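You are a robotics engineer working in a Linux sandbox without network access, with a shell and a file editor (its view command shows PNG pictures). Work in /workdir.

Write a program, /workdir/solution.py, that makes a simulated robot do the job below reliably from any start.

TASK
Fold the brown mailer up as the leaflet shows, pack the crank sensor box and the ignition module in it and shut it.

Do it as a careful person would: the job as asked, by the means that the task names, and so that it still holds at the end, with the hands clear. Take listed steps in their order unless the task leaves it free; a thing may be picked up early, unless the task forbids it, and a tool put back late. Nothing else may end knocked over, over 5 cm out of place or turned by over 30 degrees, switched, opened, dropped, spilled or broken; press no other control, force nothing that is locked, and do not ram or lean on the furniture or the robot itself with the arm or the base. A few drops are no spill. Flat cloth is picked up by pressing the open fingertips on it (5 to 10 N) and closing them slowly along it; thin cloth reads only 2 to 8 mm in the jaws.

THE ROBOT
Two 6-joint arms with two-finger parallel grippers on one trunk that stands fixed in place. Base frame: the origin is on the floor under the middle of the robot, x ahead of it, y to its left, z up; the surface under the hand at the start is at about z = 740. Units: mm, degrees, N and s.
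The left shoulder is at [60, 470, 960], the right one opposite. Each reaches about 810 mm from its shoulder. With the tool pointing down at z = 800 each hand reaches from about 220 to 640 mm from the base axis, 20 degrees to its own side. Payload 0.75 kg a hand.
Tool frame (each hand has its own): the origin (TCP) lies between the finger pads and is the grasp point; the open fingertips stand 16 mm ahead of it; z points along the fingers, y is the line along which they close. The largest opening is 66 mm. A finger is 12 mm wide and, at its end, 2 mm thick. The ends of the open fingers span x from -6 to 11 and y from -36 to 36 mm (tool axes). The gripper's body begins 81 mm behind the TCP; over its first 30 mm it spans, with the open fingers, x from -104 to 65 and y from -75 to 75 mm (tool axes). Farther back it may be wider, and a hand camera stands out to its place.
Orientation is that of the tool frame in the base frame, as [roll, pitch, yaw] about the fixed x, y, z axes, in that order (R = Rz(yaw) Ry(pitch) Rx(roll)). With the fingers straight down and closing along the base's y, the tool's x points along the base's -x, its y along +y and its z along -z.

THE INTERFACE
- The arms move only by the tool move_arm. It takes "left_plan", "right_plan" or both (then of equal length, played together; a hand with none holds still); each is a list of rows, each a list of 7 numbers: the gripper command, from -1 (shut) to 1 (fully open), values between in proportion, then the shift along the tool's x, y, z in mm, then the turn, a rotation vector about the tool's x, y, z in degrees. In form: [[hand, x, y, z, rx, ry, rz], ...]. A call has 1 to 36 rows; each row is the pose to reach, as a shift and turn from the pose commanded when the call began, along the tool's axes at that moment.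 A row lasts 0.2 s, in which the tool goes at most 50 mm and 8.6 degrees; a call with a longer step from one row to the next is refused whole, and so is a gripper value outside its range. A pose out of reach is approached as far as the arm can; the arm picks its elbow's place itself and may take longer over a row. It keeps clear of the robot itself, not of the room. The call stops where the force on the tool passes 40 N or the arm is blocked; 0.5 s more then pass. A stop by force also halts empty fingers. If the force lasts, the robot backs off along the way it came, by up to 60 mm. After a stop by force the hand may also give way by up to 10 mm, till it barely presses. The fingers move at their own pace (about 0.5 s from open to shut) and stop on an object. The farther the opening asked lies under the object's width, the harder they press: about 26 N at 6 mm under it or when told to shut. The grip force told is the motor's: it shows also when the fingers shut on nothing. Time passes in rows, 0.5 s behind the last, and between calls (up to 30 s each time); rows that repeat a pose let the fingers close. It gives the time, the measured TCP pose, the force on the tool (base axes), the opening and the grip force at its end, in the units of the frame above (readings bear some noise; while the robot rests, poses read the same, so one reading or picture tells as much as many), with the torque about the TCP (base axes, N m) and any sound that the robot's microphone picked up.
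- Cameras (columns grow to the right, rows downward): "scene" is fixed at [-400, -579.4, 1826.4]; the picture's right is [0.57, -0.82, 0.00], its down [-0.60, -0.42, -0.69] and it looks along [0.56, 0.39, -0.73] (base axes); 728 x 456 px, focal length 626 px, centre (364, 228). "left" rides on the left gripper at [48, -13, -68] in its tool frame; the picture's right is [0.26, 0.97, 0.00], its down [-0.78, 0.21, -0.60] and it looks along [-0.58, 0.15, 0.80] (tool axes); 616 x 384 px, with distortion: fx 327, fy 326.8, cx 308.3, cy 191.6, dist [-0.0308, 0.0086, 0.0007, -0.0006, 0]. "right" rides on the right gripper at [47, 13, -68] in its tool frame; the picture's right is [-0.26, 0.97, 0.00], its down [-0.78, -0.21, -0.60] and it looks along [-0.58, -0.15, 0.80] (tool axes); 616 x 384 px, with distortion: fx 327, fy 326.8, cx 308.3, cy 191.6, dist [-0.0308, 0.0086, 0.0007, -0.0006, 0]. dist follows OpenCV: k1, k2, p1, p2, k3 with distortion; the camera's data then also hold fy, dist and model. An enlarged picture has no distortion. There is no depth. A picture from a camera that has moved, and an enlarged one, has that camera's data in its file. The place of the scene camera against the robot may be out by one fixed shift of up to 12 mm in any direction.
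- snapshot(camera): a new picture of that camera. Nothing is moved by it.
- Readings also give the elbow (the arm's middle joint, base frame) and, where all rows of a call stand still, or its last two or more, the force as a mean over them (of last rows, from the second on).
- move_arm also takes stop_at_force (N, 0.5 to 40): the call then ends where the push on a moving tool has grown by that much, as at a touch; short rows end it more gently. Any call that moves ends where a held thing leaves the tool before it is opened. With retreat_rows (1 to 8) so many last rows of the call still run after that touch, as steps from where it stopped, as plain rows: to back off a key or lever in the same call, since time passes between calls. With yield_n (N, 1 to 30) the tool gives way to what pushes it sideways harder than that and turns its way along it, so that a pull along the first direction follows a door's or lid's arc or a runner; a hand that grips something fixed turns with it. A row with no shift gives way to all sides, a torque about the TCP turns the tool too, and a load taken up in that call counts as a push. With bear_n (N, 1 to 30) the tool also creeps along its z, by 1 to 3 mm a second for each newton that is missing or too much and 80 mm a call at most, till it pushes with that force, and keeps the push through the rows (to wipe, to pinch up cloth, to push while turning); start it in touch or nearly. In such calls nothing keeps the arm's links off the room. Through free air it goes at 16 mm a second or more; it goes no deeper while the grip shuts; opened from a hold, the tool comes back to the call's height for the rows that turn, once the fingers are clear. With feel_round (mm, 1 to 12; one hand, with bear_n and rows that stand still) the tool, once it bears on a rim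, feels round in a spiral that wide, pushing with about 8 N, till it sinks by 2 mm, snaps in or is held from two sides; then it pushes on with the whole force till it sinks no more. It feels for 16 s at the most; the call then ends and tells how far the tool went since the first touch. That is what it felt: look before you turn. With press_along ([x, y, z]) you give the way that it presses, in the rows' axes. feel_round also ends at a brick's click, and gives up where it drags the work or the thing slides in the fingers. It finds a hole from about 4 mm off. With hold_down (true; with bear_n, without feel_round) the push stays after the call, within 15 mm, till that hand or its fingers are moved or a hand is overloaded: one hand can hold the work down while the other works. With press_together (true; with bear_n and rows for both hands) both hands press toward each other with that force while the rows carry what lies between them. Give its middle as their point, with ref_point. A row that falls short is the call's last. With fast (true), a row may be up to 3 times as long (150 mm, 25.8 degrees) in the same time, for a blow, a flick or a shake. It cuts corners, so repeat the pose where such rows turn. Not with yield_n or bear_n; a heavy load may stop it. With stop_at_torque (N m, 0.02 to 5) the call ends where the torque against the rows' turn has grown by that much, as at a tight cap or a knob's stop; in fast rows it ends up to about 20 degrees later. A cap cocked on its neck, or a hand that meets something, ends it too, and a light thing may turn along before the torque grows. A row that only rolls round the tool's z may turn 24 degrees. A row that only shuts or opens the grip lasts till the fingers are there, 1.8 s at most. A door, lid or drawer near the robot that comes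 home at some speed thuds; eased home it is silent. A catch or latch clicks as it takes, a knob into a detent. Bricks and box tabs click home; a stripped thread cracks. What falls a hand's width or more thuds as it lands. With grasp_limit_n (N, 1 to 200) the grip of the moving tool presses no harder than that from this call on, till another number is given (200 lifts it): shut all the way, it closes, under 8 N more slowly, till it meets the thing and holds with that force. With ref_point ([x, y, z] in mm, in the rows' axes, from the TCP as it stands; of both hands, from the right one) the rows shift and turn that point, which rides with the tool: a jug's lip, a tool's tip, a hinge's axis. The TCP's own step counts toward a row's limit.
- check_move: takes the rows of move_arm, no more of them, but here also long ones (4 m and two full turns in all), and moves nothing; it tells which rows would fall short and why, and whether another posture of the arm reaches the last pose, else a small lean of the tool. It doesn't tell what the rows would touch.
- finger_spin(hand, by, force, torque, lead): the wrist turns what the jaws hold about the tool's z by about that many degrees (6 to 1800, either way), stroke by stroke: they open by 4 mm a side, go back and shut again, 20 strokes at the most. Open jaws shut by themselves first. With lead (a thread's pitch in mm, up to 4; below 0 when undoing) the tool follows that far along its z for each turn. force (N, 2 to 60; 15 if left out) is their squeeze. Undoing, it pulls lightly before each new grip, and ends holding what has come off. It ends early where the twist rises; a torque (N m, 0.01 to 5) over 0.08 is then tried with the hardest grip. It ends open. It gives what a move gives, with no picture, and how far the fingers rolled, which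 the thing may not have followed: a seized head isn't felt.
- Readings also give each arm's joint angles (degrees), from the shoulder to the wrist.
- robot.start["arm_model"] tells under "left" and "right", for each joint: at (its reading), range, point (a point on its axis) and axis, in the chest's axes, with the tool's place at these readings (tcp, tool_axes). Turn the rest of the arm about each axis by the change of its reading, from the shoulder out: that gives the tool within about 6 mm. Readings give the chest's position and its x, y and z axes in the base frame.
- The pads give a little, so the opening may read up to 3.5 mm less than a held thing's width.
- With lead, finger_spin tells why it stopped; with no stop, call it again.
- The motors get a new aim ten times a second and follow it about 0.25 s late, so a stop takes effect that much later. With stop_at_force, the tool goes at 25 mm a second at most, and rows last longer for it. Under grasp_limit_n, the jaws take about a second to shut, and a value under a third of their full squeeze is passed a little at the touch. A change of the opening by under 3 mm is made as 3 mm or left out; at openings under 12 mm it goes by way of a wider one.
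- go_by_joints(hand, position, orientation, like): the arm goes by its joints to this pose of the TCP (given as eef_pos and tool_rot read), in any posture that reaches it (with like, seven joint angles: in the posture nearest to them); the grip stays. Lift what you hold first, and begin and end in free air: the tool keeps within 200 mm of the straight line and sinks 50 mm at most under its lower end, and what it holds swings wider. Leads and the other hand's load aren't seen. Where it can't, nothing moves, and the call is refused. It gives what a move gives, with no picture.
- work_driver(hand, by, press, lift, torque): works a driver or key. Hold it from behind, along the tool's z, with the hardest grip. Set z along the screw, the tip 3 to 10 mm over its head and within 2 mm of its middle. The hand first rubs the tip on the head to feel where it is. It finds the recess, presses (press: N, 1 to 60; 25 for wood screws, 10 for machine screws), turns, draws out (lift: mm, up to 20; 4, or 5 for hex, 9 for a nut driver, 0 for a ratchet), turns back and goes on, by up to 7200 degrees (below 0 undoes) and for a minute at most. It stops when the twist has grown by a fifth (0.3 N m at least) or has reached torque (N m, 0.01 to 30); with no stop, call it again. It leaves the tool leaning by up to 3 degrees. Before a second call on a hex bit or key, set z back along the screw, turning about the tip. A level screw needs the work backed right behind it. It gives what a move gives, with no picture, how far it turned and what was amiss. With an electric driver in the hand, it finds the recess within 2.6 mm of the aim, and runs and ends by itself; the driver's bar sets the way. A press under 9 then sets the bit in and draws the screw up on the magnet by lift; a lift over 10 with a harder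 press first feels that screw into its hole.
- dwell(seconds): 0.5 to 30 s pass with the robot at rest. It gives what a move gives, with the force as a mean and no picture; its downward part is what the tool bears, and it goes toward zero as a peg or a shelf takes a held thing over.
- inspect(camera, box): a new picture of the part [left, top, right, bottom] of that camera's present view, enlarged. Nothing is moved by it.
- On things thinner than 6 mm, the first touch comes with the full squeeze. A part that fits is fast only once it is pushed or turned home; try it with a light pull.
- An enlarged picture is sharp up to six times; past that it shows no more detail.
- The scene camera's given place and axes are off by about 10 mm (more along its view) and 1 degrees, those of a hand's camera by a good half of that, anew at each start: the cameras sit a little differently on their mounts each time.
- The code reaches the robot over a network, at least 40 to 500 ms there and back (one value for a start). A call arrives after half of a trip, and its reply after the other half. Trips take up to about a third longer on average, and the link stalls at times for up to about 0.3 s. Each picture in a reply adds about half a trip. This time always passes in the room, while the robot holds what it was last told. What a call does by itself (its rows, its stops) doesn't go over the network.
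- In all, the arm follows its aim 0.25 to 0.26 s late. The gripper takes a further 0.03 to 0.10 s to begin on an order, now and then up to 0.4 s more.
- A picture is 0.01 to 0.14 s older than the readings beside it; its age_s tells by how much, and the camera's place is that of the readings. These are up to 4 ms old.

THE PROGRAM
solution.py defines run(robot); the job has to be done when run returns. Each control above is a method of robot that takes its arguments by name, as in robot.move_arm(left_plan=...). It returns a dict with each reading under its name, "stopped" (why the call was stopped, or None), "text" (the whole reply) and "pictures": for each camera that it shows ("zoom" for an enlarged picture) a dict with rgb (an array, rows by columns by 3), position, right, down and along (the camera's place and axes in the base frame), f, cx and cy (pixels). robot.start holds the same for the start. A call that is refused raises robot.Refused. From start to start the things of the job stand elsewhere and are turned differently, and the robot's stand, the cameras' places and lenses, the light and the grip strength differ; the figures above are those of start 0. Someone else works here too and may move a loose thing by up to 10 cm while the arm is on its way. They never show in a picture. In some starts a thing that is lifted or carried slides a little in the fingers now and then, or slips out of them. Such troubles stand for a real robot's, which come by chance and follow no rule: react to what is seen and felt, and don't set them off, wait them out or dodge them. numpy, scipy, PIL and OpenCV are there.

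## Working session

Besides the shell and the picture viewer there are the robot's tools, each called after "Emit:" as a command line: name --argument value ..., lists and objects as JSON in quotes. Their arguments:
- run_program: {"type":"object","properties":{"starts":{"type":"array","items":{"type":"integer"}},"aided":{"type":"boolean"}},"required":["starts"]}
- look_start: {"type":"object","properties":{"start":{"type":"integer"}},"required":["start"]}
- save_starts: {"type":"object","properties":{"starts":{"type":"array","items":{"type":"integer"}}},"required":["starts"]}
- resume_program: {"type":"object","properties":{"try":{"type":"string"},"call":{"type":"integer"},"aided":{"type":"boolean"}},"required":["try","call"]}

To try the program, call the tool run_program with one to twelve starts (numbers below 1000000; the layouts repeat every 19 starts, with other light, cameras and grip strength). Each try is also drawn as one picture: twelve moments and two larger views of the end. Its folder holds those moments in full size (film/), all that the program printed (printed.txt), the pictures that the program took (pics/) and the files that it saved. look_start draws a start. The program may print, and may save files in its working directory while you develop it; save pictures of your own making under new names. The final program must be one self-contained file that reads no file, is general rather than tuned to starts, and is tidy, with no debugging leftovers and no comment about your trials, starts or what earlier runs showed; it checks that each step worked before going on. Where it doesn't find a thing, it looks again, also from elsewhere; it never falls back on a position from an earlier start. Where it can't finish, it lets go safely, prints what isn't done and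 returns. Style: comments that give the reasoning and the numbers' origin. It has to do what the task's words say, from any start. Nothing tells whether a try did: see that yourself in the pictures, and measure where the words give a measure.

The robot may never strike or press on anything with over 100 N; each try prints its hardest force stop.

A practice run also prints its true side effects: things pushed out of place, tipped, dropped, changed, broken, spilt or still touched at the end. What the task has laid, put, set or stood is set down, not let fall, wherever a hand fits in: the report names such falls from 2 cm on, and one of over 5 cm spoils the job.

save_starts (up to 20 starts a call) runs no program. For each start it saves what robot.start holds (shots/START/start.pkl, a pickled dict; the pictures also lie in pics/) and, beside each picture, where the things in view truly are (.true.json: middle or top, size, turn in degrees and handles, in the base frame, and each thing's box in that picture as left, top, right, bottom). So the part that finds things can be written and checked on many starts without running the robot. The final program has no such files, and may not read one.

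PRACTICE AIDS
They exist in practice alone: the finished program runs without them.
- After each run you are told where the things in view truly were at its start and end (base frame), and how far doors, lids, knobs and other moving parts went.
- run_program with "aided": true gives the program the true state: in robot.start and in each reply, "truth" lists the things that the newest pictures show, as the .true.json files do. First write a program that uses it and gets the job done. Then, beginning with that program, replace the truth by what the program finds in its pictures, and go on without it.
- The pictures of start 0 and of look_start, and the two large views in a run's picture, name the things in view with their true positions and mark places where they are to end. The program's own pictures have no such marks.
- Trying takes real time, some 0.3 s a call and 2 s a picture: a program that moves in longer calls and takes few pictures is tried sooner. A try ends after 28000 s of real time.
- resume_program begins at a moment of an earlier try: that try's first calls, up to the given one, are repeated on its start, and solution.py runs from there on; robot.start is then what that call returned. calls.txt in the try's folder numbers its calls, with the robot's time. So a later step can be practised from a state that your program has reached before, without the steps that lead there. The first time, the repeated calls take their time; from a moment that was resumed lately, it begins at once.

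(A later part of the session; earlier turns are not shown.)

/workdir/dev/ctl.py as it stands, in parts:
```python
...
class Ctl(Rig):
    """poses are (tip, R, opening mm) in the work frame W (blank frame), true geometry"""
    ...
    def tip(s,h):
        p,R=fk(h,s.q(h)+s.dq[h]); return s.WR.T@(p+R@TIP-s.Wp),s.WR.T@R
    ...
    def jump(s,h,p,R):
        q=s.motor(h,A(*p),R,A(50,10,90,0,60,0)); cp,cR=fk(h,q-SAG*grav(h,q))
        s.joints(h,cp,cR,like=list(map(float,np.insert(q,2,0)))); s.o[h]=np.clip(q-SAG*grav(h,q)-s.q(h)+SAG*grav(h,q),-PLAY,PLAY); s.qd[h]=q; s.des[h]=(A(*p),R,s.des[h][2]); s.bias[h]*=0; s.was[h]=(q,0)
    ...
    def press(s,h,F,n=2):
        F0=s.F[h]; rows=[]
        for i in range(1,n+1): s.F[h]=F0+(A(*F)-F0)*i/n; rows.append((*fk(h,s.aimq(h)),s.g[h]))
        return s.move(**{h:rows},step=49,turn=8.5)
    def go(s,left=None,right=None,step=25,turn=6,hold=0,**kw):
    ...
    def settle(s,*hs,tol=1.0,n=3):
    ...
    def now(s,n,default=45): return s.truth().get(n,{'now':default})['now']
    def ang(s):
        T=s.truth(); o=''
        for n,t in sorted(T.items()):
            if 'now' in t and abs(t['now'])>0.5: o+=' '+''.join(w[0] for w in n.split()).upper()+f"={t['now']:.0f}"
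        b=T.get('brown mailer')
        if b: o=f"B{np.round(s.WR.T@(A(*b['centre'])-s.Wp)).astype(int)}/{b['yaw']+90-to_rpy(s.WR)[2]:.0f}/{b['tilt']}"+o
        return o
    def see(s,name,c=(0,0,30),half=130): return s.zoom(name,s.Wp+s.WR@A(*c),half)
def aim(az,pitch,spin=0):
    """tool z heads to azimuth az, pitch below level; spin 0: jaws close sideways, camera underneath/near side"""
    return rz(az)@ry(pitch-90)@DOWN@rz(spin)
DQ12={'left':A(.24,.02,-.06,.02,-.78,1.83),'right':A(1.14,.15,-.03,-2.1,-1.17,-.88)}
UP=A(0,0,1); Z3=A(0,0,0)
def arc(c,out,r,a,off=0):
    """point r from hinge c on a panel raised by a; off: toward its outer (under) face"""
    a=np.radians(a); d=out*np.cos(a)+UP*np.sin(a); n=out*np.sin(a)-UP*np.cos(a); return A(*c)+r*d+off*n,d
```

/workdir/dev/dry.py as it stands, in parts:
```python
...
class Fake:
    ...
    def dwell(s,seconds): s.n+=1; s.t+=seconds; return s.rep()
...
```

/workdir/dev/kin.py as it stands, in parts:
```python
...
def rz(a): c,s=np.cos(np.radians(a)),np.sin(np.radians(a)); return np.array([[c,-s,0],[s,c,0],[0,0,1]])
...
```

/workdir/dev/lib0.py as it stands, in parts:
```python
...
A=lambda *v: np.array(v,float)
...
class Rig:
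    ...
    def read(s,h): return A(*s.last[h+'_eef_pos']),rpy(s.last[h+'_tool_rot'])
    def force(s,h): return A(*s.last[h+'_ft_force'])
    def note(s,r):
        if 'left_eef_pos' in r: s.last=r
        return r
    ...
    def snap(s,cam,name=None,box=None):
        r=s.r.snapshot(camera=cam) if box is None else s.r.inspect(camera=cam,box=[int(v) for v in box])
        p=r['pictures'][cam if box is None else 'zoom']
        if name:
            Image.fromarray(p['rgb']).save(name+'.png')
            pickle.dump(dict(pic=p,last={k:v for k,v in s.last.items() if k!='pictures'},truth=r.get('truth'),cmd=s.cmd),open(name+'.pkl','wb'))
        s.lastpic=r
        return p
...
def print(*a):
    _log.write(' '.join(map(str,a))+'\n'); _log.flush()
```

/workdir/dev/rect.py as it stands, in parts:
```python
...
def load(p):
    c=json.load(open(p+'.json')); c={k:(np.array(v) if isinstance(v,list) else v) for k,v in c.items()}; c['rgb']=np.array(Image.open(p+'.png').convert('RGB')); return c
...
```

```bash
cd /workdir
cat > dev/ops.py <<'EOF'
def fin(R,w,d): return R[:,1]*np.sign(R[:,1]@d)*(w/2+.3)
def short(G,*ns): return ' '.join(f"{''.join(w[0] for w in n.split()).upper()}={G.now(n,np.nan):.0f}" for n in ns)
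def hold(G,h,p,R,w,F=25):
    p=A(*p,0); G.go(**{h:(p+UP*14,R,w)}); G.settle(h); G.go(**{h:(p+UP*5,)},step=5); G.press(h,(0,0,-F)); G.st('hold',(h,))
def unhold(G,h,z=100):
    G.press(h,(0,0,0),1); G.go(**{h:(G.des[h][0]+UP*z,)})
def edge_fold(G,h,names,c,out,r,R,top,push,w=66,push0=None):
    low=fin(R,w,out); c=A(*c)-low; along=np.cross(UP,out); push0=push0 or push
    def st(t):
        p=G.tip(h)[0]-c; F=G.WR.T@G.force(h); a=np.arctan2(p[2],p@out); print(f"  {t:6s} r={np.hypot(p@out,p[2]):.1f} a={np.degrees(a):.1f} {short(G,*names)} x={p@along:.1f} Fr={F@out*np.cos(a)+F[2]*np.sin(a):.1f} Fl={F@along:.1f}",G.ang().split('/')[0]); return np.hypot(p@out,p[2])
    G.go(**{h:(c+out*(r+9)+UP*25,R,w,Z3)}); G.go(**{h:(c+out*(r+9)+UP*8,)}); G.settle(h)
    G.go(**{h:[(c+out*(r+7)+UP*-1,),(None,None,None,-3*UP)]},step=3)
    G.go(**{h:[(c+out*(r-1)+UP*-1,),(None,None,None,-out*push0-4*UP)]},step=2); st('edge')
    for seg in(np.arange(0,12.1,1),np.arange(13.5,31,1.5),np.arange(33,top+1,3)):
        W=[]
        for a in seg:
            p,d=arc(c,out,r-1.5,a,1); W.append((p,None,None,-d*np.interp(a,[4,12,25,60],[push0,push,push,7])))
        G.go(**{h:W})
        if st(f'a{a}')<r-10: break
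    G.go(**{h:(p+d*15,None,None,Z3)},step=5); st('free')
def facept(c,out,r,a,R,w,L=13):
    """tip pose so that the outer finger's inner face holds a panel at angle a"""
    face=np.degrees(np.arcsin(-R[2,2]))-5
    e=arc(c,out,r,a,3)[0]-L*arc(c,out,r,max(a,face))[1]; e[2]=max(e[2],1)
    return (e-fin(R,w,out),R,w)
EOF
cat > dev/e10.py <<'EOF'
def run(robot):
    G=Ctl(robot,DQ12,(349,-57.7,740),rz(3.05)); h='right'; H=(h,); n='front wall'
    G.jump('left',(30,500,250),aim(0,90,0)); G.jump('right',(30,-300,250),aim(0,90,0)); G.snap('scene')
    G.jump('left',(30,60,150),aim(-90,80,0)); R=aim(0,83,90); G.jump('right',(-95,-25,120),R)
    hold(G,'left',(55,30),aim(-90,50,0),66,28)
    c=A(-54,-25,3); out=A(-1,0,0)
    edge_fold(G,h,[n],c-UP*1.5,out,63,R,60,12)
    a0=G.now(n)
    if a0<8: return
    R=aim(0,78,90); P=lambda a: facept(c,out,63,a,R,45)
    p=P(a0); G.go(right=[(p[0]+out*15+UP*15,R,45),(p[0]+out*12,)])
    for top,wait in((90,0),(90,15),(90,0),(130,0),(175,0),(175,15)):
        G.go(right=[P(a) for a in np.linspace(G.now(n),top,12)],hold=2)
        if wait: G.note(robot.dwell(seconds=wait))
        got=G.now(n); F=G.force(h); G.go(right=[P(a) for a in np.linspace(top,top*.5-15,8)]); print(top,wait,'got',got,'rest',G.now(n),F,G.ang())
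    G.go(right=(G.des[h][0]+out*5+UP*70,)); G.st('up',H)
    n='right front ear'; R=aim(0,90,90); w=50
    c=A(-55.5,-89.8,38); E=lambda a,d,r=33: (c+r*A(np.sin(np.radians(a)),-np.cos(np.radians(a)),0)-fin(R,w,d),R,w)
    X=A(1,0,0); p=E(35,-X); G.go(right=[(p[0]+UP*50,R,w),p])
    G.go(right=[(E(a,-X)[0]+X*12,) for a in(0,-20,-40,-60,-80)]); G.st('neg',H); G.go(right=[(E(a,-X)[0]+X*12,) for a in(-60,-40,-20,0,10)]); G.st('neg rest',H)
    G.go(right=(G.des[h][0]+UP*50,)); G.see('neg')
EOF
cat > mk.sh <<'EOF'
#!/bin/bash
cd /workdir; cat dev/lib0.py dev/kin.py dev/ctl.py dev/ops.py dev/$1.py > solution.py; python3 dev/dry.py solution.py ${2:-12} $3 2>&1 | grep -v "body at table" | tail -25
EOF
./mk.sh e10
```

```text
!! call 11: right stand [ 172.9 -113.7  838.3]
!! call 12: right stand [ 175.8 -114.6  829.6]
!! call 14: right stand [186.3 -64.8 820.8]
dry ok 14 calls 24 s
```

```bash
cd /workdir; sed -i 's/aim(0,83,90)/aim(0,84,90)/' dev/e10.py; ./mk.sh e10
```

```text
!! call 11: right stand [ 174.5 -113.7  839.2]
!! call 12: right stand [ 177.4 -114.5  830.5]
!! call 14: right stand [187.4 -64.7 821.4]
dry ok 14 calls 24 s
```

Emit:
run_program --starts '[12]' --aided true

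```text
start 12: the program ran to its end; ended at 26 s after 16 calls; force stops 0; side effects: pk box is still touched; pk box back is still touched; picture: runs/017_start12/film.png
truly, at the start (base frame, mm): brown mailer middle [349.0, -58.0, 741.0], turned -87.0 degrees; crank sensor box middle [336.0, -364.0, 749.0], turned 153.0 degrees; brown mailer inside top [353.0, -57.0, 743.0], turned -87.0 degrees; ignition module middle [399.0, 300.0, 748.0], turned -128.0 degrees; brown mailer left wall top middle [340.0, 102.0, 742.0], turned to -0.0 degrees (shut 90.0, open 0.0); brown mailer left outer wall middle [342.0, 67.0, 742.0], turned to -0.0 degrees (shut 90.0, open 0.0); brown mailer left inner wall middle [338.0, 136.0, 742.0], turned to -0.0 degrees (shut 90.0, open 0.0); brown mailer left front ear middle [259.0, 51.0, 742.0], turned to -0.0 degrees (shut 90.0, open 0.0); brown mailer left back ear middle [427.0, 60.0, 741.0], turned to 0.0 degrees (shut 90.0, open 0.0); brown mailer front wall middle [264.0, -62.0, 741.0], turned to 0.0 degrees (shut 90.0, open 0.0); brown mailer back wall middle [434.0, -53.0, 741.0], turned to -0.0 degrees (shut 90.0, open 0.0); brown mailer left lid wing middle [513.0, 57.0, 741.0], turned to 0.0 degrees (shut 90.0, open 0.0); brown mailer right inner wall middle [359.0, -252.0, 741.0], turned to -0.0 degrees (shut 90.0, open 0.0); brown mailer right wall top middle [358.0, -217.0, 741.0], turned to -0.0 degrees (shut 90.0, open 0.0); brown mailer right outer wall middle [356.0, -183.0, 741.0], turned to -0.0 degrees (shut 90.0, open 0.0); brown mailer right front ear middle [271.0, -176.0, 741.0], turned to -0.0 degrees (shut 90.0, open 0.0)
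truly, at the end (base frame, mm): brown mailer middle [351.0, -57.0, 741.0], turned -86.0 degrees; crank sensor box middle [336.0, -364.0, 749.0], turned 153.0 degrees; ignition module middle [399.0, 300.0, 748.0], turned -128.0 degrees; brown mailer back wall middle [436.0, -52.0, 741.0], turned to -0.0 degrees (shut 90.0, open 0.0); brown mailer front wall middle [266.0, -63.0, 742.0], turned to -0.0 degrees (shut 90.0, open 0.0); brown mailer left back ear middle [427.0, 62.0, 742.0], turned to 0.0 degrees (shut 90.0, open 0.0); brown mailer right front ear middle [274.0, -176.0, 742.0], turned to 0.0 degrees (shut 90.0, open 0.0); brown mailer left outer wall middle [343.0, 67.0, 742.0], turned to 0.0 degrees (shut 90.0, open 0.0); brown mailer lid middle [520.0, -46.0, 742.0], turned to 0.0 degrees (shut 90.0, open 0.0); brown mailer left lid wing middle [513.0, 59.0, 742.0], turned to 0.0 degrees (shut 90.0, open 0.0); brown mailer left wall top middle [340.0, 102.0, 742.0], turned to 0.0 degrees (shut 90.0, open 0.0); brown mailer right outer wall middle [359.0, -182.0, 742.0], turned to 0.0 degrees (shut 90.0, open 0.0); brown mailer left front ear middle [259.0, 51.0, 742.0], turned to 0.0 degrees (shut 90.0, open 0.0); brown mailer right back ear middle [442.0, -165.0, 742.0], turned to 0.0 degrees (shut 90.0, open 0.0); brown mailer left inner wall middle [338.0, 136.0, 742.0], turned to 0.0 degrees (shut 90.0, open 0.0); brown mailer right wall top middle [361.0, -217.0, 742.0], turned to -0.0 degrees (shut 90.0, open 0.0)
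truly, parts that move: brown mailer left wall top turns from 90 (shut) to 0 (open) degrees: -0 at the start, -0 to -0 on the way, 0 at the end; brown mailer left outer wall turns from 90 (shut) to 0 (open) degrees: -0 at the start, -0 to -0 on the way, 0 at the end; brown mailer left inner wall turns from 90 (shut) to 0 (open) degrees: -0 at the start, -0 to -0 on the way, 0 at the end; brown mailer left front ear turns from 90 (shut) to 0 (open) degrees: -0 at the start, -0 to -0 on the way, 0 at the end; brown mailer left back ear turns from 90 (shut) to 0 (open) degrees: 0 at the start, 0 to 0 on the way, 0 at the end; brown mailer front wall turns from 90 (shut) to 0 (open) degrees: 0 at the start, 0 to 7.1 on the way, -0 at the end; brown mailer back wall turns from 90 (shut) to 0 (open) degrees: -0 at the start, -0 to -0 on the way, -0 at the end; brown mailer left lid wing turns from 90 (shut) to 0 (open) degrees: 0 at the start, 0 to 0 on the way, 0 at the end
```

```bash
cd /workdir; cd $(ls -d runs/* | tail -1); cat log.txt
```

```text
hold      t=13 | L [56.7 29.6  6.3] e=[ 1.7 -0.4  1.3] F=[ 3. -4. 25.] w=66 B[0 0 1]/-0/0
  edge   r=60.9 a=-0.1 FW=0 x=1.0 Fr=11.2 Fl=1.7 B[1 0 2]
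  a12.0  r=60.1 a=7.3 FW=7 x=0.9 Fr=7.6 Fl=-0.5 B[2 1 1]
  a30.0  r=45.8 a=36.6 FW=-0 x=9.7 Fr=-1.7 Fl=0.7 B[2 1 1]
  free   r=75.4 a=28.9 FW=-0 x=0.5 Fr=-2.8 Fl=-2.9 B[2 1 1]
```

```bash
cd /workdir; python3 - <<'EOF'
s=open('dev/ops.py').read()
s=s.replace("for seg in(np.arange(0,12.1,1),np.arange(13.5,31,1.5),np.arange(33,top+1,3)):","for seg in(np.r_[np.arange(0,22,1),np.arange(22,41,1.5)],np.arange(42,top+1,3)):")
s=s.replace("[4,12,25,60],[push0,push,push,7]","[2,7,25,60],[push0,push,push,push*.6]")
s=s.replace("st('free')","st('free'); return G.now(names[-1])>8")
open('dev/ops.py','w').write(s)
s=open('dev/e10.py').read()
s=s.replace("    edge_fold(G,h,[n],c-UP*1.5,out,63,R,60,12)\n","    for push in(13,19,25):\n        print(push)\n        if edge_fold(G,h,[n],c-UP*1.5+A(1,0,0),out,63,R,60,push,push0=10): break\n").replace("66,28)","66,32)")
open('dev/e10.py','w').write(s)
EOF
./mk.sh e10 | tail -2
```

```text
!! call 24: right stand [ 178.4 -114.4  830.5]
dry ok 26 calls 58 s
```

Emit:
run_program --starts '[12]' --aided true

```text
start 12: the program ran to its end; ended at 58 s after 31 calls; force stops 1, the hardest at 40 N; side effects: pk box is still touched; picture: runs/018_start12/film.png
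truly, at the start (base frame, mm): brown mailer middle [349.0, -58.0, 741.0], turned -87.0 degrees; crank sensor box middle [336.0, -364.0, 749.0], turned 153.0 degrees; brown mailer inside top [353.0, -57.0, 743.0], turned -87.0 degrees; ignition module middle [399.0, 300.0, 748.0], turned -128.0 degrees; brown mailer left wall top middle [340.0, 102.0, 742.0], turned to -0.0 degrees (shut 90.0, open 0.0); brown mailer left outer wall middle [342.0, 67.0, 742.0], turned to -0.0 degrees (shut 90.0, open 0.0); brown mailer left inner wall middle [338.0, 136.0, 742.0], turned to -0.0 degrees (shut 90.0, open 0.0); brown mailer left front ear middle [259.0, 51.0, 742.0], turned to -0.0 degrees (shut 90.0, open 0.0); brown mailer left back ear middle [427.0, 60.0, 741.0], turned to 0.0 degrees (shut 90.0, open 0.0); brown mailer front wall middle [264.0, -62.0, 741.0], turned to 0.0 degrees (shut 90.0, open 0.0); brown mailer back wall middle [434.0, -53.0, 741.0], turned to -0.0 degrees (shut 90.0, open 0.0); brown mailer left lid wing middle [513.0, 57.0, 741.0], turned to 0.0 degrees (shut 90.0, open 0.0); brown mailer right inner wall middle [359.0, -252.0, 741.0], turned to -0.0 degrees (shut 90.0, open 0.0); brown mailer right wall top middle [358.0, -217.0, 741.0], turned to -0.0 degrees (shut 90.0, open 0.0); brown mailer right outer wall middle [356.0, -183.0, 741.0], turned to -0.0 degrees (shut 90.0, open 0.0); brown mailer right front ear middle [271.0, -176.0, 741.0], turned to -0.0 degrees (shut 90.0, open 0.0)
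truly, at the end (base frame, mm): brown mailer middle [378.0, -54.0, 741.0], turned -78.0 degrees; crank sensor box middle [336.0, -364.0, 749.0], turned 153.0 degrees; brown mailer inside top [382.0, -53.0, 743.0], turned -78.0 degrees; ignition module middle [399.0, 300.0, 748.0], turned -128.0 degrees; brown mailer back wall middle [462.0, -36.0, 741.0], turned to -0.0 degrees (shut 90.0, open 0.0); brown mailer front wall middle [295.0, -72.0, 742.0], turned to 1.1 degrees (shut 90.0, open 0.0); brown mailer left back ear middle [436.0, 75.0, 742.0], turned to 0.1 degrees (shut 90.0, open 0.0); brown mailer left outer wall middle [352.0, 68.0, 741.0], turned to -0.0 degrees (shut 90.0, open 0.0); brown mailer right front ear middle [320.0, -183.0, 742.0], turned to 0.0 degrees (shut 90.0, open 0.0); brown mailer left wall top middle [344.0, 102.0, 742.0], turned to 0.0 degrees (shut 90.0, open 0.0); brown mailer lid middle [544.0, -18.0, 742.0], turned to 0.0 degrees (shut 90.0, open 0.0); brown mailer left front ear middle [272.0, 39.0, 742.0], turned to 0.0 degrees (shut 90.0, open 0.0); brown mailer left lid wing middle [521.0, 85.0, 742.0], turned to 0.0 degrees (shut 90.0, open 0.0); brown mailer right back ear middle [485.0, -147.0, 742.0], turned to 0.2 degrees (shut 90.0, open 0.0); brown mailer left inner wall middle [337.0, 136.0, 742.0], turned to 0.0 degrees (shut 90.0, open 0.0); brown mailer right outer wall middle [405.0, -176.0, 742.0], turned to 0.0 degrees (shut 90.0, open 0.0)
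truly, parts that move: brown mailer left wall top turns from 90 (shut) to 0 (open) degrees: -0 at the start, -0 to -0 on the way, 0 at the end; brown mailer left outer wall turns from 90 (shut) to 0 (open) degrees: -0 at the start, -0 to 0.1 on the way, -0 at the end; brown mailer left inner wall turns from 90 (shut) to 0 (open) degrees: -0 at the start, -0 to -0 on the way, 0 at the end; brown mailer left front ear turns from 90 (shut) to 0 (open) degrees: -0 at the start, -0 to -0 on the way, 0 at the end; brown mailer left back ear turns from 90 (shut) to 0 (open) degrees: 0 at the start, 0 to 0.1 on the way, 0.1 at the end; brown mailer front wall turns from 90 (shut) to 0 (open) degrees: 0 at the start, 0 to 1.1 on the way, 1.1 at the end; brown mailer back wall turns from 90 (shut) to 0 (open) degrees: -0 at the start, -0 to -0 on the way, -0 at the end; brown mailer left lid wing turns from 90 (shut) to 0 (open) degrees: 0 at the start, 0 to 0 on the way, 0 at the end
```

```bash
cd /workdir; cd $(ls -d runs/* | tail -1); cat log.txt
```

```text
hold      t=12 | L [56.8 29.6  6.3] e=[ 1.8 -0.4  1.3] F=[ 4. -5. 27.] w=66 B[0 0 1]/-0/0
13
  edge   r=62.1 a=-0.1 FW=-0 x=0.7 Fr=10.7 Fl=2.7 B[1 0 1]
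  a40.0  r=49.5 a=44.4 FW=0 x=8.2 Fr=-1.2 Fl=0.4 B[1 0 1]
  free   r=76.0 a=39.3 FW=0 x=0.6 Fr=-3.0 Fl=-2.6 B[1 0 1]
19
  edge   r=61.3 a=-0.0 FW=0 x=0.1 Fr=9.5 Fl=1.7 B[1 0 1]
   extra {'stops so far': '1, the hardest at 40 N'}
   STOP stopped in row 22 (left hand): the force on the tool passed its limit at 40 N (the readings are from after the stop); the commanded pose is now the measured one
  a40.0  r=53.1 a=18.8 FW=0 x=0.9 Fr=-0.4 Fl=-0.8 B[8 1 1]
   extra {'stops so far': '1, the hardest at 40 N'}
  a60    r=47.6 a=54.7 FW=0 x=12.5 Fr=-1.9 Fl=-0.5 B[8 1 1]
   extra {'stops so far': '1, the hardest at 40 N'}
  free   r=72.7 a=53.7 FW=0 x=3.0 Fr=-2.3 Fl=-3.1 B[8 1 1]
25
   extra {'stops so far': '1, the hardest at 40 N'}
   extra {'right hand out of reach, approached as far as the arm can': "row 1 (row 1: the arm would meet the robot's body; short by 3.0 mm and 0.0 degrees)", 'stops so far': '1, the hardest at 40 N'}
   extra {'stops so far': '1, the hardest at 40 N'}
   extra {'stops so far': '1, the hardest at 40 N'}
   extra {'stops so far': '1, the hardest at 40 N'}
   extra {'stops so far': '1, the hardest at 40 N'}
   extra {'stops so far': '1, the hardest at 40 N'}
  edge   r=47.5 a=0.4 FW=0 x=4.6 Fr=2.6 Fl=3.5 B[15  1  2]
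   extra {'stops so far': '1, the hardest at 40 N'}
  a40.0  r=37.4 a=53.8 FW=1 x=17.9 Fr=-2.3 Fl=0.9 B[29  2  1]
   extra {'stops so far': '1, the hardest at 40 N'}
  free   r=75.4 a=37.8 FW=1 x=0.2 Fr=-3.1 Fl=-3.9 B[29  2  1]
```

```bash
cd /workdir
cat dev/rect.py; cat > /tmp/tv.py <<'EOF'
import pickle,numpy as np,cv2,json
from PIL import Image
T=[]
for s in range(19):
    c=pickle.load(open(f'/workdir/shots/{s}/start.pkl','rb'))['pictures']['scene']
    k=3.0; X,Y=np.meshgrid(np.arange(800,80,-k),np.arange(500,-580,-k),indexing='ij')
    d=np.stack([X,Y,np.full_like(X,740)],-1)-np.array(c['position']); z=d@np.array(c['along'])
    u=c['cx']+c['f']*(d@np.array(c['right']))/z; v=c['cy']+c['f']*(d@np.array(c['down']))/z
    im=cv2.remap(c['rgb'],u.astype('f4'),v.astype('f4'),cv2.INTER_LINEAR)
    for x in(200,600): r=int((800-x)/k); im[r,::3]=(255,0,0)
    im[::3,int(500/k)]=(255,0,0); cv2.putText(im,str(s),(4,18),0,.6,(0,255,0),2); T.append(im)
T.append(T[0]*0)
Image.fromarray(np.vstack([np.hstack(T[i:i+4]) for i in range(0,20,4)])).save('/tmp/m.png')
EOF
python3 /tmp/tv.py
```

```text
import numpy as np, cv2, json, sys
from PIL import Image
def load(p):
    c=json.load(open(p+'.json')); c={k:(np.array(v) if isinstance(v,list) else v) for k,v in c.items()}; c['rgb']=np.array(Image.open(p+'.png').convert('RGB')); return c
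def proj(c,P):
    d=P-c['position']; z=d@c['along']; x=d@c['right']/z; y=d@c['down']/z
    if 'dist' in c:
        k1,k2,p1,p2,k3=c['dist']; r2=x*x+y*y; s=1+k1*r2+k2*r2*r2
        x,y=x*s+2*p1*x*y+p2*(r2+2*x*x),y*s+p1*(r2+2*y*y)+2*p2*x*y
    return np.stack([c['cx']+c['f']*x,c['cy']+c.get('fy',c['f'])*y],-1)
```

View /tmp/m.png

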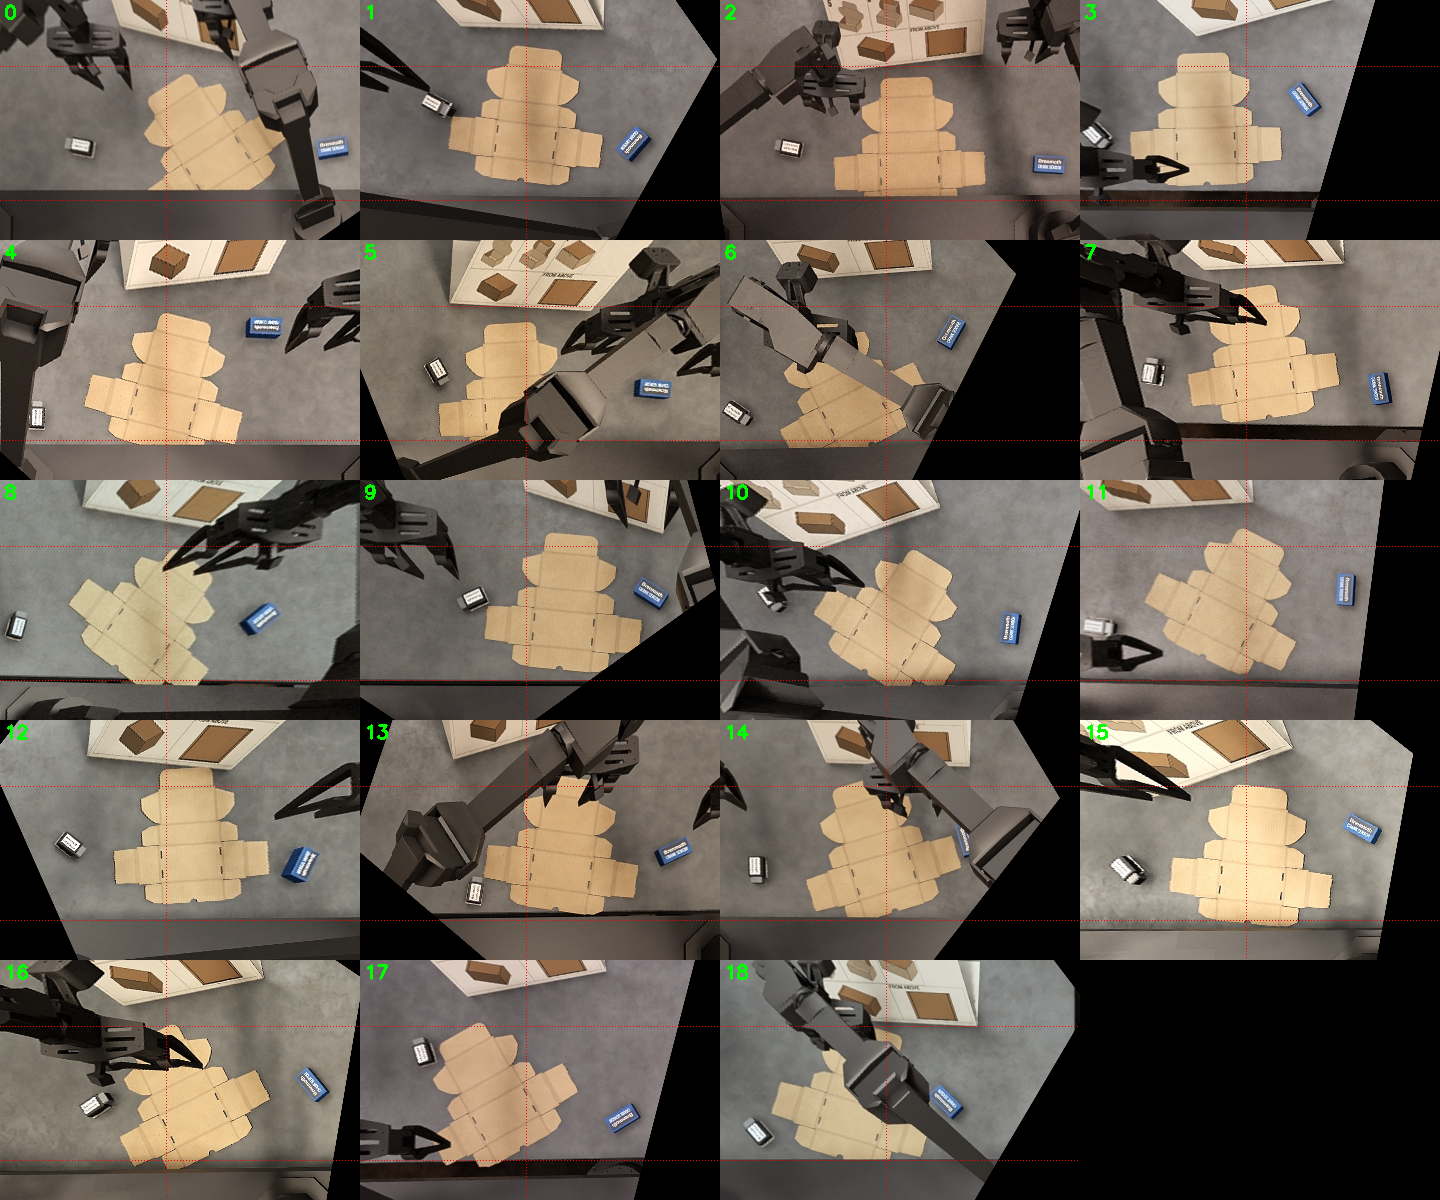

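```bash
cd /workdir; cat dev/e2.py dev/a3.py dev/a4.py; ls runs/004_start12 | head -50; python3 - <<'EOF'
import pickle
s=pickle.load(open('shots/3/start.pkl','rb'))
print({k:(v if k not in('pictures','text','arm_model') else '...') for k,v in s.items()})
print({k:(v if k!='rgb' else v.shape) for k,v in s['pictures']['left'].items()})
EOF
```

```text
PARK={'left':A(330,450,1000),'right':A(330,-450,1000)}
def run(robot):
    G=Rig(robot); rng=np.random.default_rng(3)
    b=G.truth()['brown mailer']; c=A(*b['centre'])
    G.move(left=(PARK['left'],DOWN),right=(PARK['right'],DOWN))
    G.snap('scene','scene')
    for h in SIGN:
        s=SIGN[h]; n=0
        while n<18:
            tilt=rng.uniform(0,55); az=s*rng.uniform(0,100); spin=rng.uniform(-90,90)
            R=rz(az)@ry(-tilt)@DOWN@rz(spin)
            ray=R@unit(A(-0.33,-0.09*s,0.94)); d=rng.uniform(170,330)
            cam=c+A(rng.uniform(-20,40),-s*rng.uniform(0,100),0)-ray*d
            p=cam-R@A(48,13*s,-68)
            q=ik(h,p,R)
            pts=[p+R@A(x,y,z) for x,y,z in[(0,36,16),(0,-36,16),(0,75,-81),(0,-75,-81),(-115,0,-110),(-115,0,-150),(65,0,-70),(0,0,-200)]]
            if q is None or np.any(q<QLO+5) or np.any(q>QHI-5) or q[4]<20 or abs(q[3])>100 or abs(q[5])>150 or min(t[2] for t in pts)<790 or max(t[0] for t in pts)>520 or min(t[0] for t in pts if t[2]<960 or t is pts[0])<190 or ray[2]>-0.55: continue
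            try: G.joints(h,p,R,like=list(map(float,np.insert(q,2,0))))
            except robot.Refused as e: print(e); continue
            G.note(robot.dwell(seconds=0.5))
            G.snap(h,f'{h}{n:02d}'); n+=1
        G.move(**{h:(None,None,-1)},hold=3); G.note(robot.dwell(seconds=0.5)); G.snap(h,f'shut_{h}')
        G.joints(h,PARK[h],DOWN)
for f in('lib0','kin','flat'): exec(open(f'dev/{f}.py').read())
from scipy.optimize import least_squares
np.set_printoptions(precision=2)
D=pickle.load(open('/tmp/cal.pkl','rb'))
Bp,BR=A(349,-57.7,740),rz(3.05)
def grav(h,q):
    p,R,P,Z=fk(h,q,True)
    ms=[(0.8,(P[1]+P[2])/2+A(0,0,30),2),(0.7,(P[2]+P[3])/2,3),(0.85,P[3]+R@A(-10,0,85),6)]
    return np.array([sum(np.cross(c-P[j],A(0,0,-9.81*m))@Z[j] for m,c,k in ms if j<k)/1000 for j in range(6)])
for run in sorted({d['run'] for d in D}):
  for h in SIGN:
    S=[d for d in D if d['run']==run and d['h']==h]
    for d in S:
        d['tp'],d['tR']=A(*d['last'][h+'_eef_pos']),rpy(d['last'][h+'_tool_rot']); d['qq']=ik(h,d['tp'],d['tR']); d['g']=grav(h,d['qq'])
        cp,cR=campose(d['c']); d['mp'],d['mR']=d['tR'].T@(cp-d['tp']),d['tR'].T@cR
    mp=np.mean([d['mp'] for d in S],0); mR=Rot.from_matrix([d['mR'] for d in S]).mean().as_matrix()
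    def pose(x,d):
        p,R=fk(h,d['qq']+x[:6]+x[12:18]*d['g']); return BR.T@(p+R@(mp+x[6:9])-Bp),BR.T@R@rotv(x[9:12])@mR
    for mode in(0,1):
        def res(x):
            o=[]
            for d in S:
                p,R=pose(x,d); F=d['F']; e=np.r_[p-F['p'],logr(R@F['R'].T)]
                C=np.linalg.inv(F['H'])*20+np.diag([0.5**2]*3+[0.1**2]*3); o.append(np.linalg.cholesky(np.linalg.inv(C)).T@e)
            return np.r_[np.concatenate(o),x[:6]/3,x[6:9]/3,x[9:12]/1,x[12:]/(2 if mode else 1e-4)]
        r=least_squares(res,np.zeros(18)); x=r.x
        E=[]
        for d in S:
            p,R=pose(x,d); F=d['F']; Dl=F['R']@R.T; t=BR.T@(d['tp']-Bp); E.append(np.r_[F['p']+Dl@(t-p)-t,logr(Dl)])
        E=np.array(E)
        print(run[-2:],h,mode,f'cost {r.cost:.0f} dq',x[:6],'cam',x[6:12],'g',x[12:] if mode else '','\n      rms',np.sqrt((E**2).mean(0)))
for f in('lib0','kin','flat'): exec(open(f'dev/{f}.py').read())
np.set_printoptions(precision=2)
D=pickle.load(open('/tmp/cal.pkl','rb'))
exec(open('dev/a3.py').read().split('def grav')[1].split('for run')[0].join(['def grav','']))
for run in sorted({d['run'] for d in D}):
  for h in SIGN:
    S=[d for d in D if d['run']==run and d['h']==h]
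    qc=np.array([ik(h,*d['cmd']) for d in S]); q=np.array([ik(h,A(*d['last'][h+'_eef_pos']),rpy(d['last'][h+'_tool_rot'])) for d in S]); g=np.array([grav(h,x) for x in q])
    dq=np.sign(np.diff(qc,axis=0)); e=(q-qc)[1:]; g=g[1:]
    print(run,h)
    for j in range(6):
        X=np.c_[g[:,j],dq[:,j]]; b=np.linalg.lstsq(X,e[:,j],rcond=None)[0]; print('  j',j,'coef g,dir',b,'res',(e[:,j]-X@b).std().round(2),'mean g',g[:,j].mean().round(2),e[:8,j])
calls.txt
film
film.png
left00.pkl
left00.png
left01.pkl
left01.png
left02.pkl
left02.png
left03.pkl
left03.png
left04.pkl
left04.png
left05.pkl
left05.png
left06.pkl
left06.png
left07.pkl
left07.png
left08.pkl
left08.png
left09.pkl
left09.png
left10.pkl
left10.png
left11.pkl
left11.png
left12.pkl
left12.png
left13.pkl
left13.png
left14.pkl
left14.png
left15.pkl
left15.png
left16.pkl
left16.png
left17.pkl
left17.png
pics
printed.txt
right00.pkl
right00.png
right01.pkl
right01.png
right02.pkl
right02.png
right03.pkl
right03.png
right04.pkl
{'stopped': None, 'text': '...', 'time': 0.0, 'left_eef_pos': [365.0, 281.4, 998.5], 'left_tool_rot': [179.3, -1.0, 179.8], 'left_ft_force': [-0.9, -0.3, -0.3], 'left_ft_torque': [0.0, 0.0, 0.01], 'left_gripper_width': 65.9, 'left_gripper_force': 0.1, 'left_joint angles': [31.7, 1.8, 0.0, 99.6, 0.0, 79.8, 31.5], 'left_elbow': [119.0, 433.9, 1258.0], 'right_eef_pos': [286.2, -15.5, 941.8], 'right_tool_rot': [-178.9, -0.7, -179.5], 'right_ft_force': [-0.6, 0.2, 0.9], 'right_ft_torque': [-0.01, 0.04, -0.02], 'right_gripper_width': 65.9, 'right_gripper_force': 0.1, 'right_joint angles': [63.5, 33.3, 0.0, 63.7, 0.1, 84.4, 62.9], 'right_elbow': [155.9, -278.0, 1177.9], 'chest position': [-0.1, 0.1, 959.9], 'chest axes': [[1.0, -0.0002, 0.0], [0.0002, 1.0, 0.0], [0.0, 0.0, 1.0]], 'pictures': '...', 'arm_model':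 '...'}
{'position': array([ 319.4,  268.3, 1067.6]), 'right': array([-0.2537,  0.9672,  0.0155]), 'down': array([0.7861, 0.1968, 0.5858]), 'along': array([ 0.5635,  0.1608, -0.8103]), 'f': 327.0, 'cx': 308.3, 'cy': 191.6, 'fy': 326.8, 'dist': array([-0.0308,  0.0086,  0.0007, -0.0006,  0.    ]), 'model': 'radial', 'age_s': 0.086, 'rgb': (384, 616, 3)}
```

```bash
cd /workdir; python3 - <<'EOF'
from PIL import Image
import numpy as np
a=Image.open('runs/004_start12/right03.png'); b=Image.open('runs/004_start12/left05.png')
W=Image.new('RGB',(1232,768)); W.paste(a,(0,0)); W.paste(b,(616,0))
for i,im in enumerate((a,b)):
    x=np.array(im).astype(float); c=np.log((x[...,0]+8)/(x[...,2]+8)); W.paste(Image.fromarray(np.clip(c*300+50,0,255).astype('u1')),(616*i,384))
W.save('/tmp/m.png')
EOF
python3 -c "
import json;print(json.load(open('/workdir/shots/3/pics/000_scene.true.json'))['things'][:3])"
```

```text
[{'name': 'brown mailer', 'centre': [356.0, 113.0, 741.0], 'size': [186.0, 108.0, 3.0], 'yaw': -88.0, 'tilt': 0, 'foot_top_z': [740.0, 743.0], 'box': [245, 210, 330, 296]}, {'name': 'crank sensor box', 'centre': [495.0, -188.0, 749.0], 'size': [90.0, 48.0, 18.0], 'yaw': -142.0, 'tilt': 0, 'foot_top_z': [740.0, 758.0], 'box': [391, 340, 456, 409]}, {'name': 'brown mailer inside', 'top': [360.0, 113.0, 743.0], 'size': [142.0, 81.0], 'yaw': -88.0}]
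```

View /tmp/m.png

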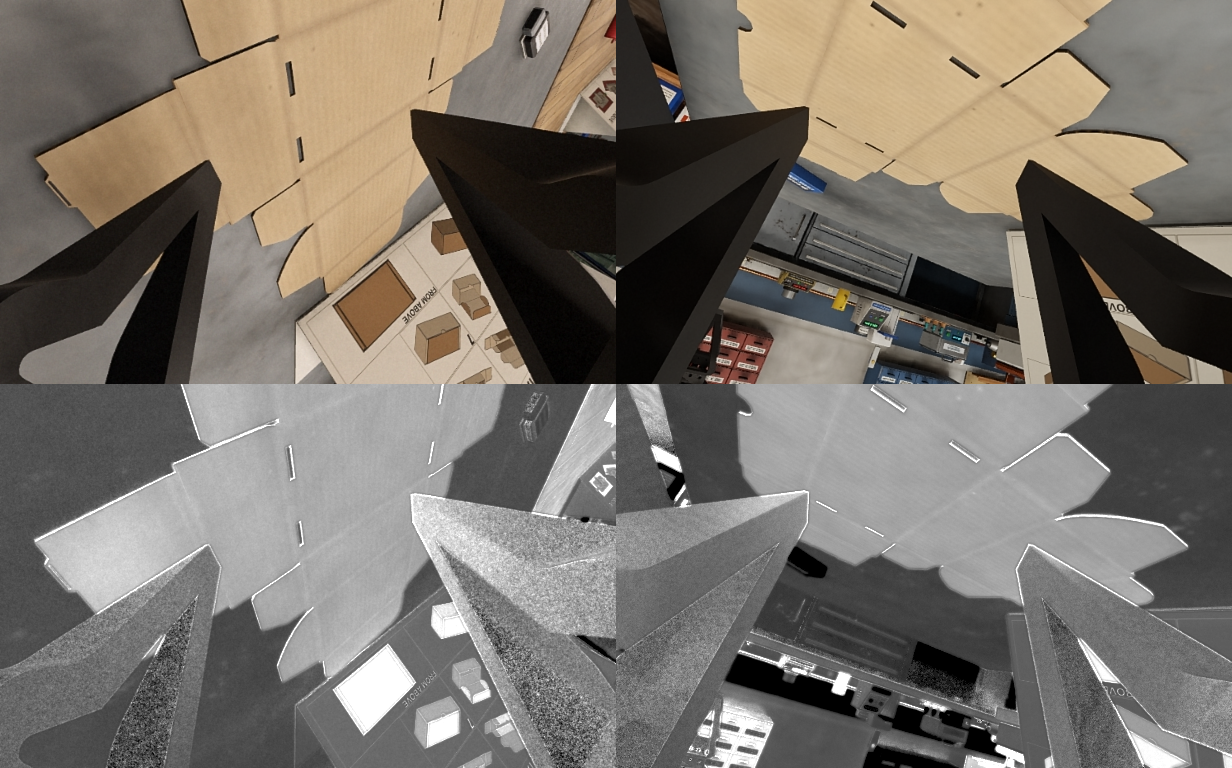

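```bash
cd /workdir; ls; ls dev runs
```

```text
dev
log.txt
mk.sh
mont.py
pics
runs
shots
solution.py
start0
dev:
a2.py
a3.py
a4.py
a5.py
ctl.py
dry.py
e1.py
e10.py
e2.py
e3.py
e4.py
e5.py
e6.py
e7.py
e8.py
e9.py
flat.py
kin.py
lib0.py
mv.py
ops.py
rect.py

runs:
002_start1
003_start15
004_start12
004_start31
005_start12
006_start12
007_start12
008_start12
009_start12
010_start12
011_start12
012_start12
013_start12
014_start12
015_start12
016_start12
017_start12
018_start12
```

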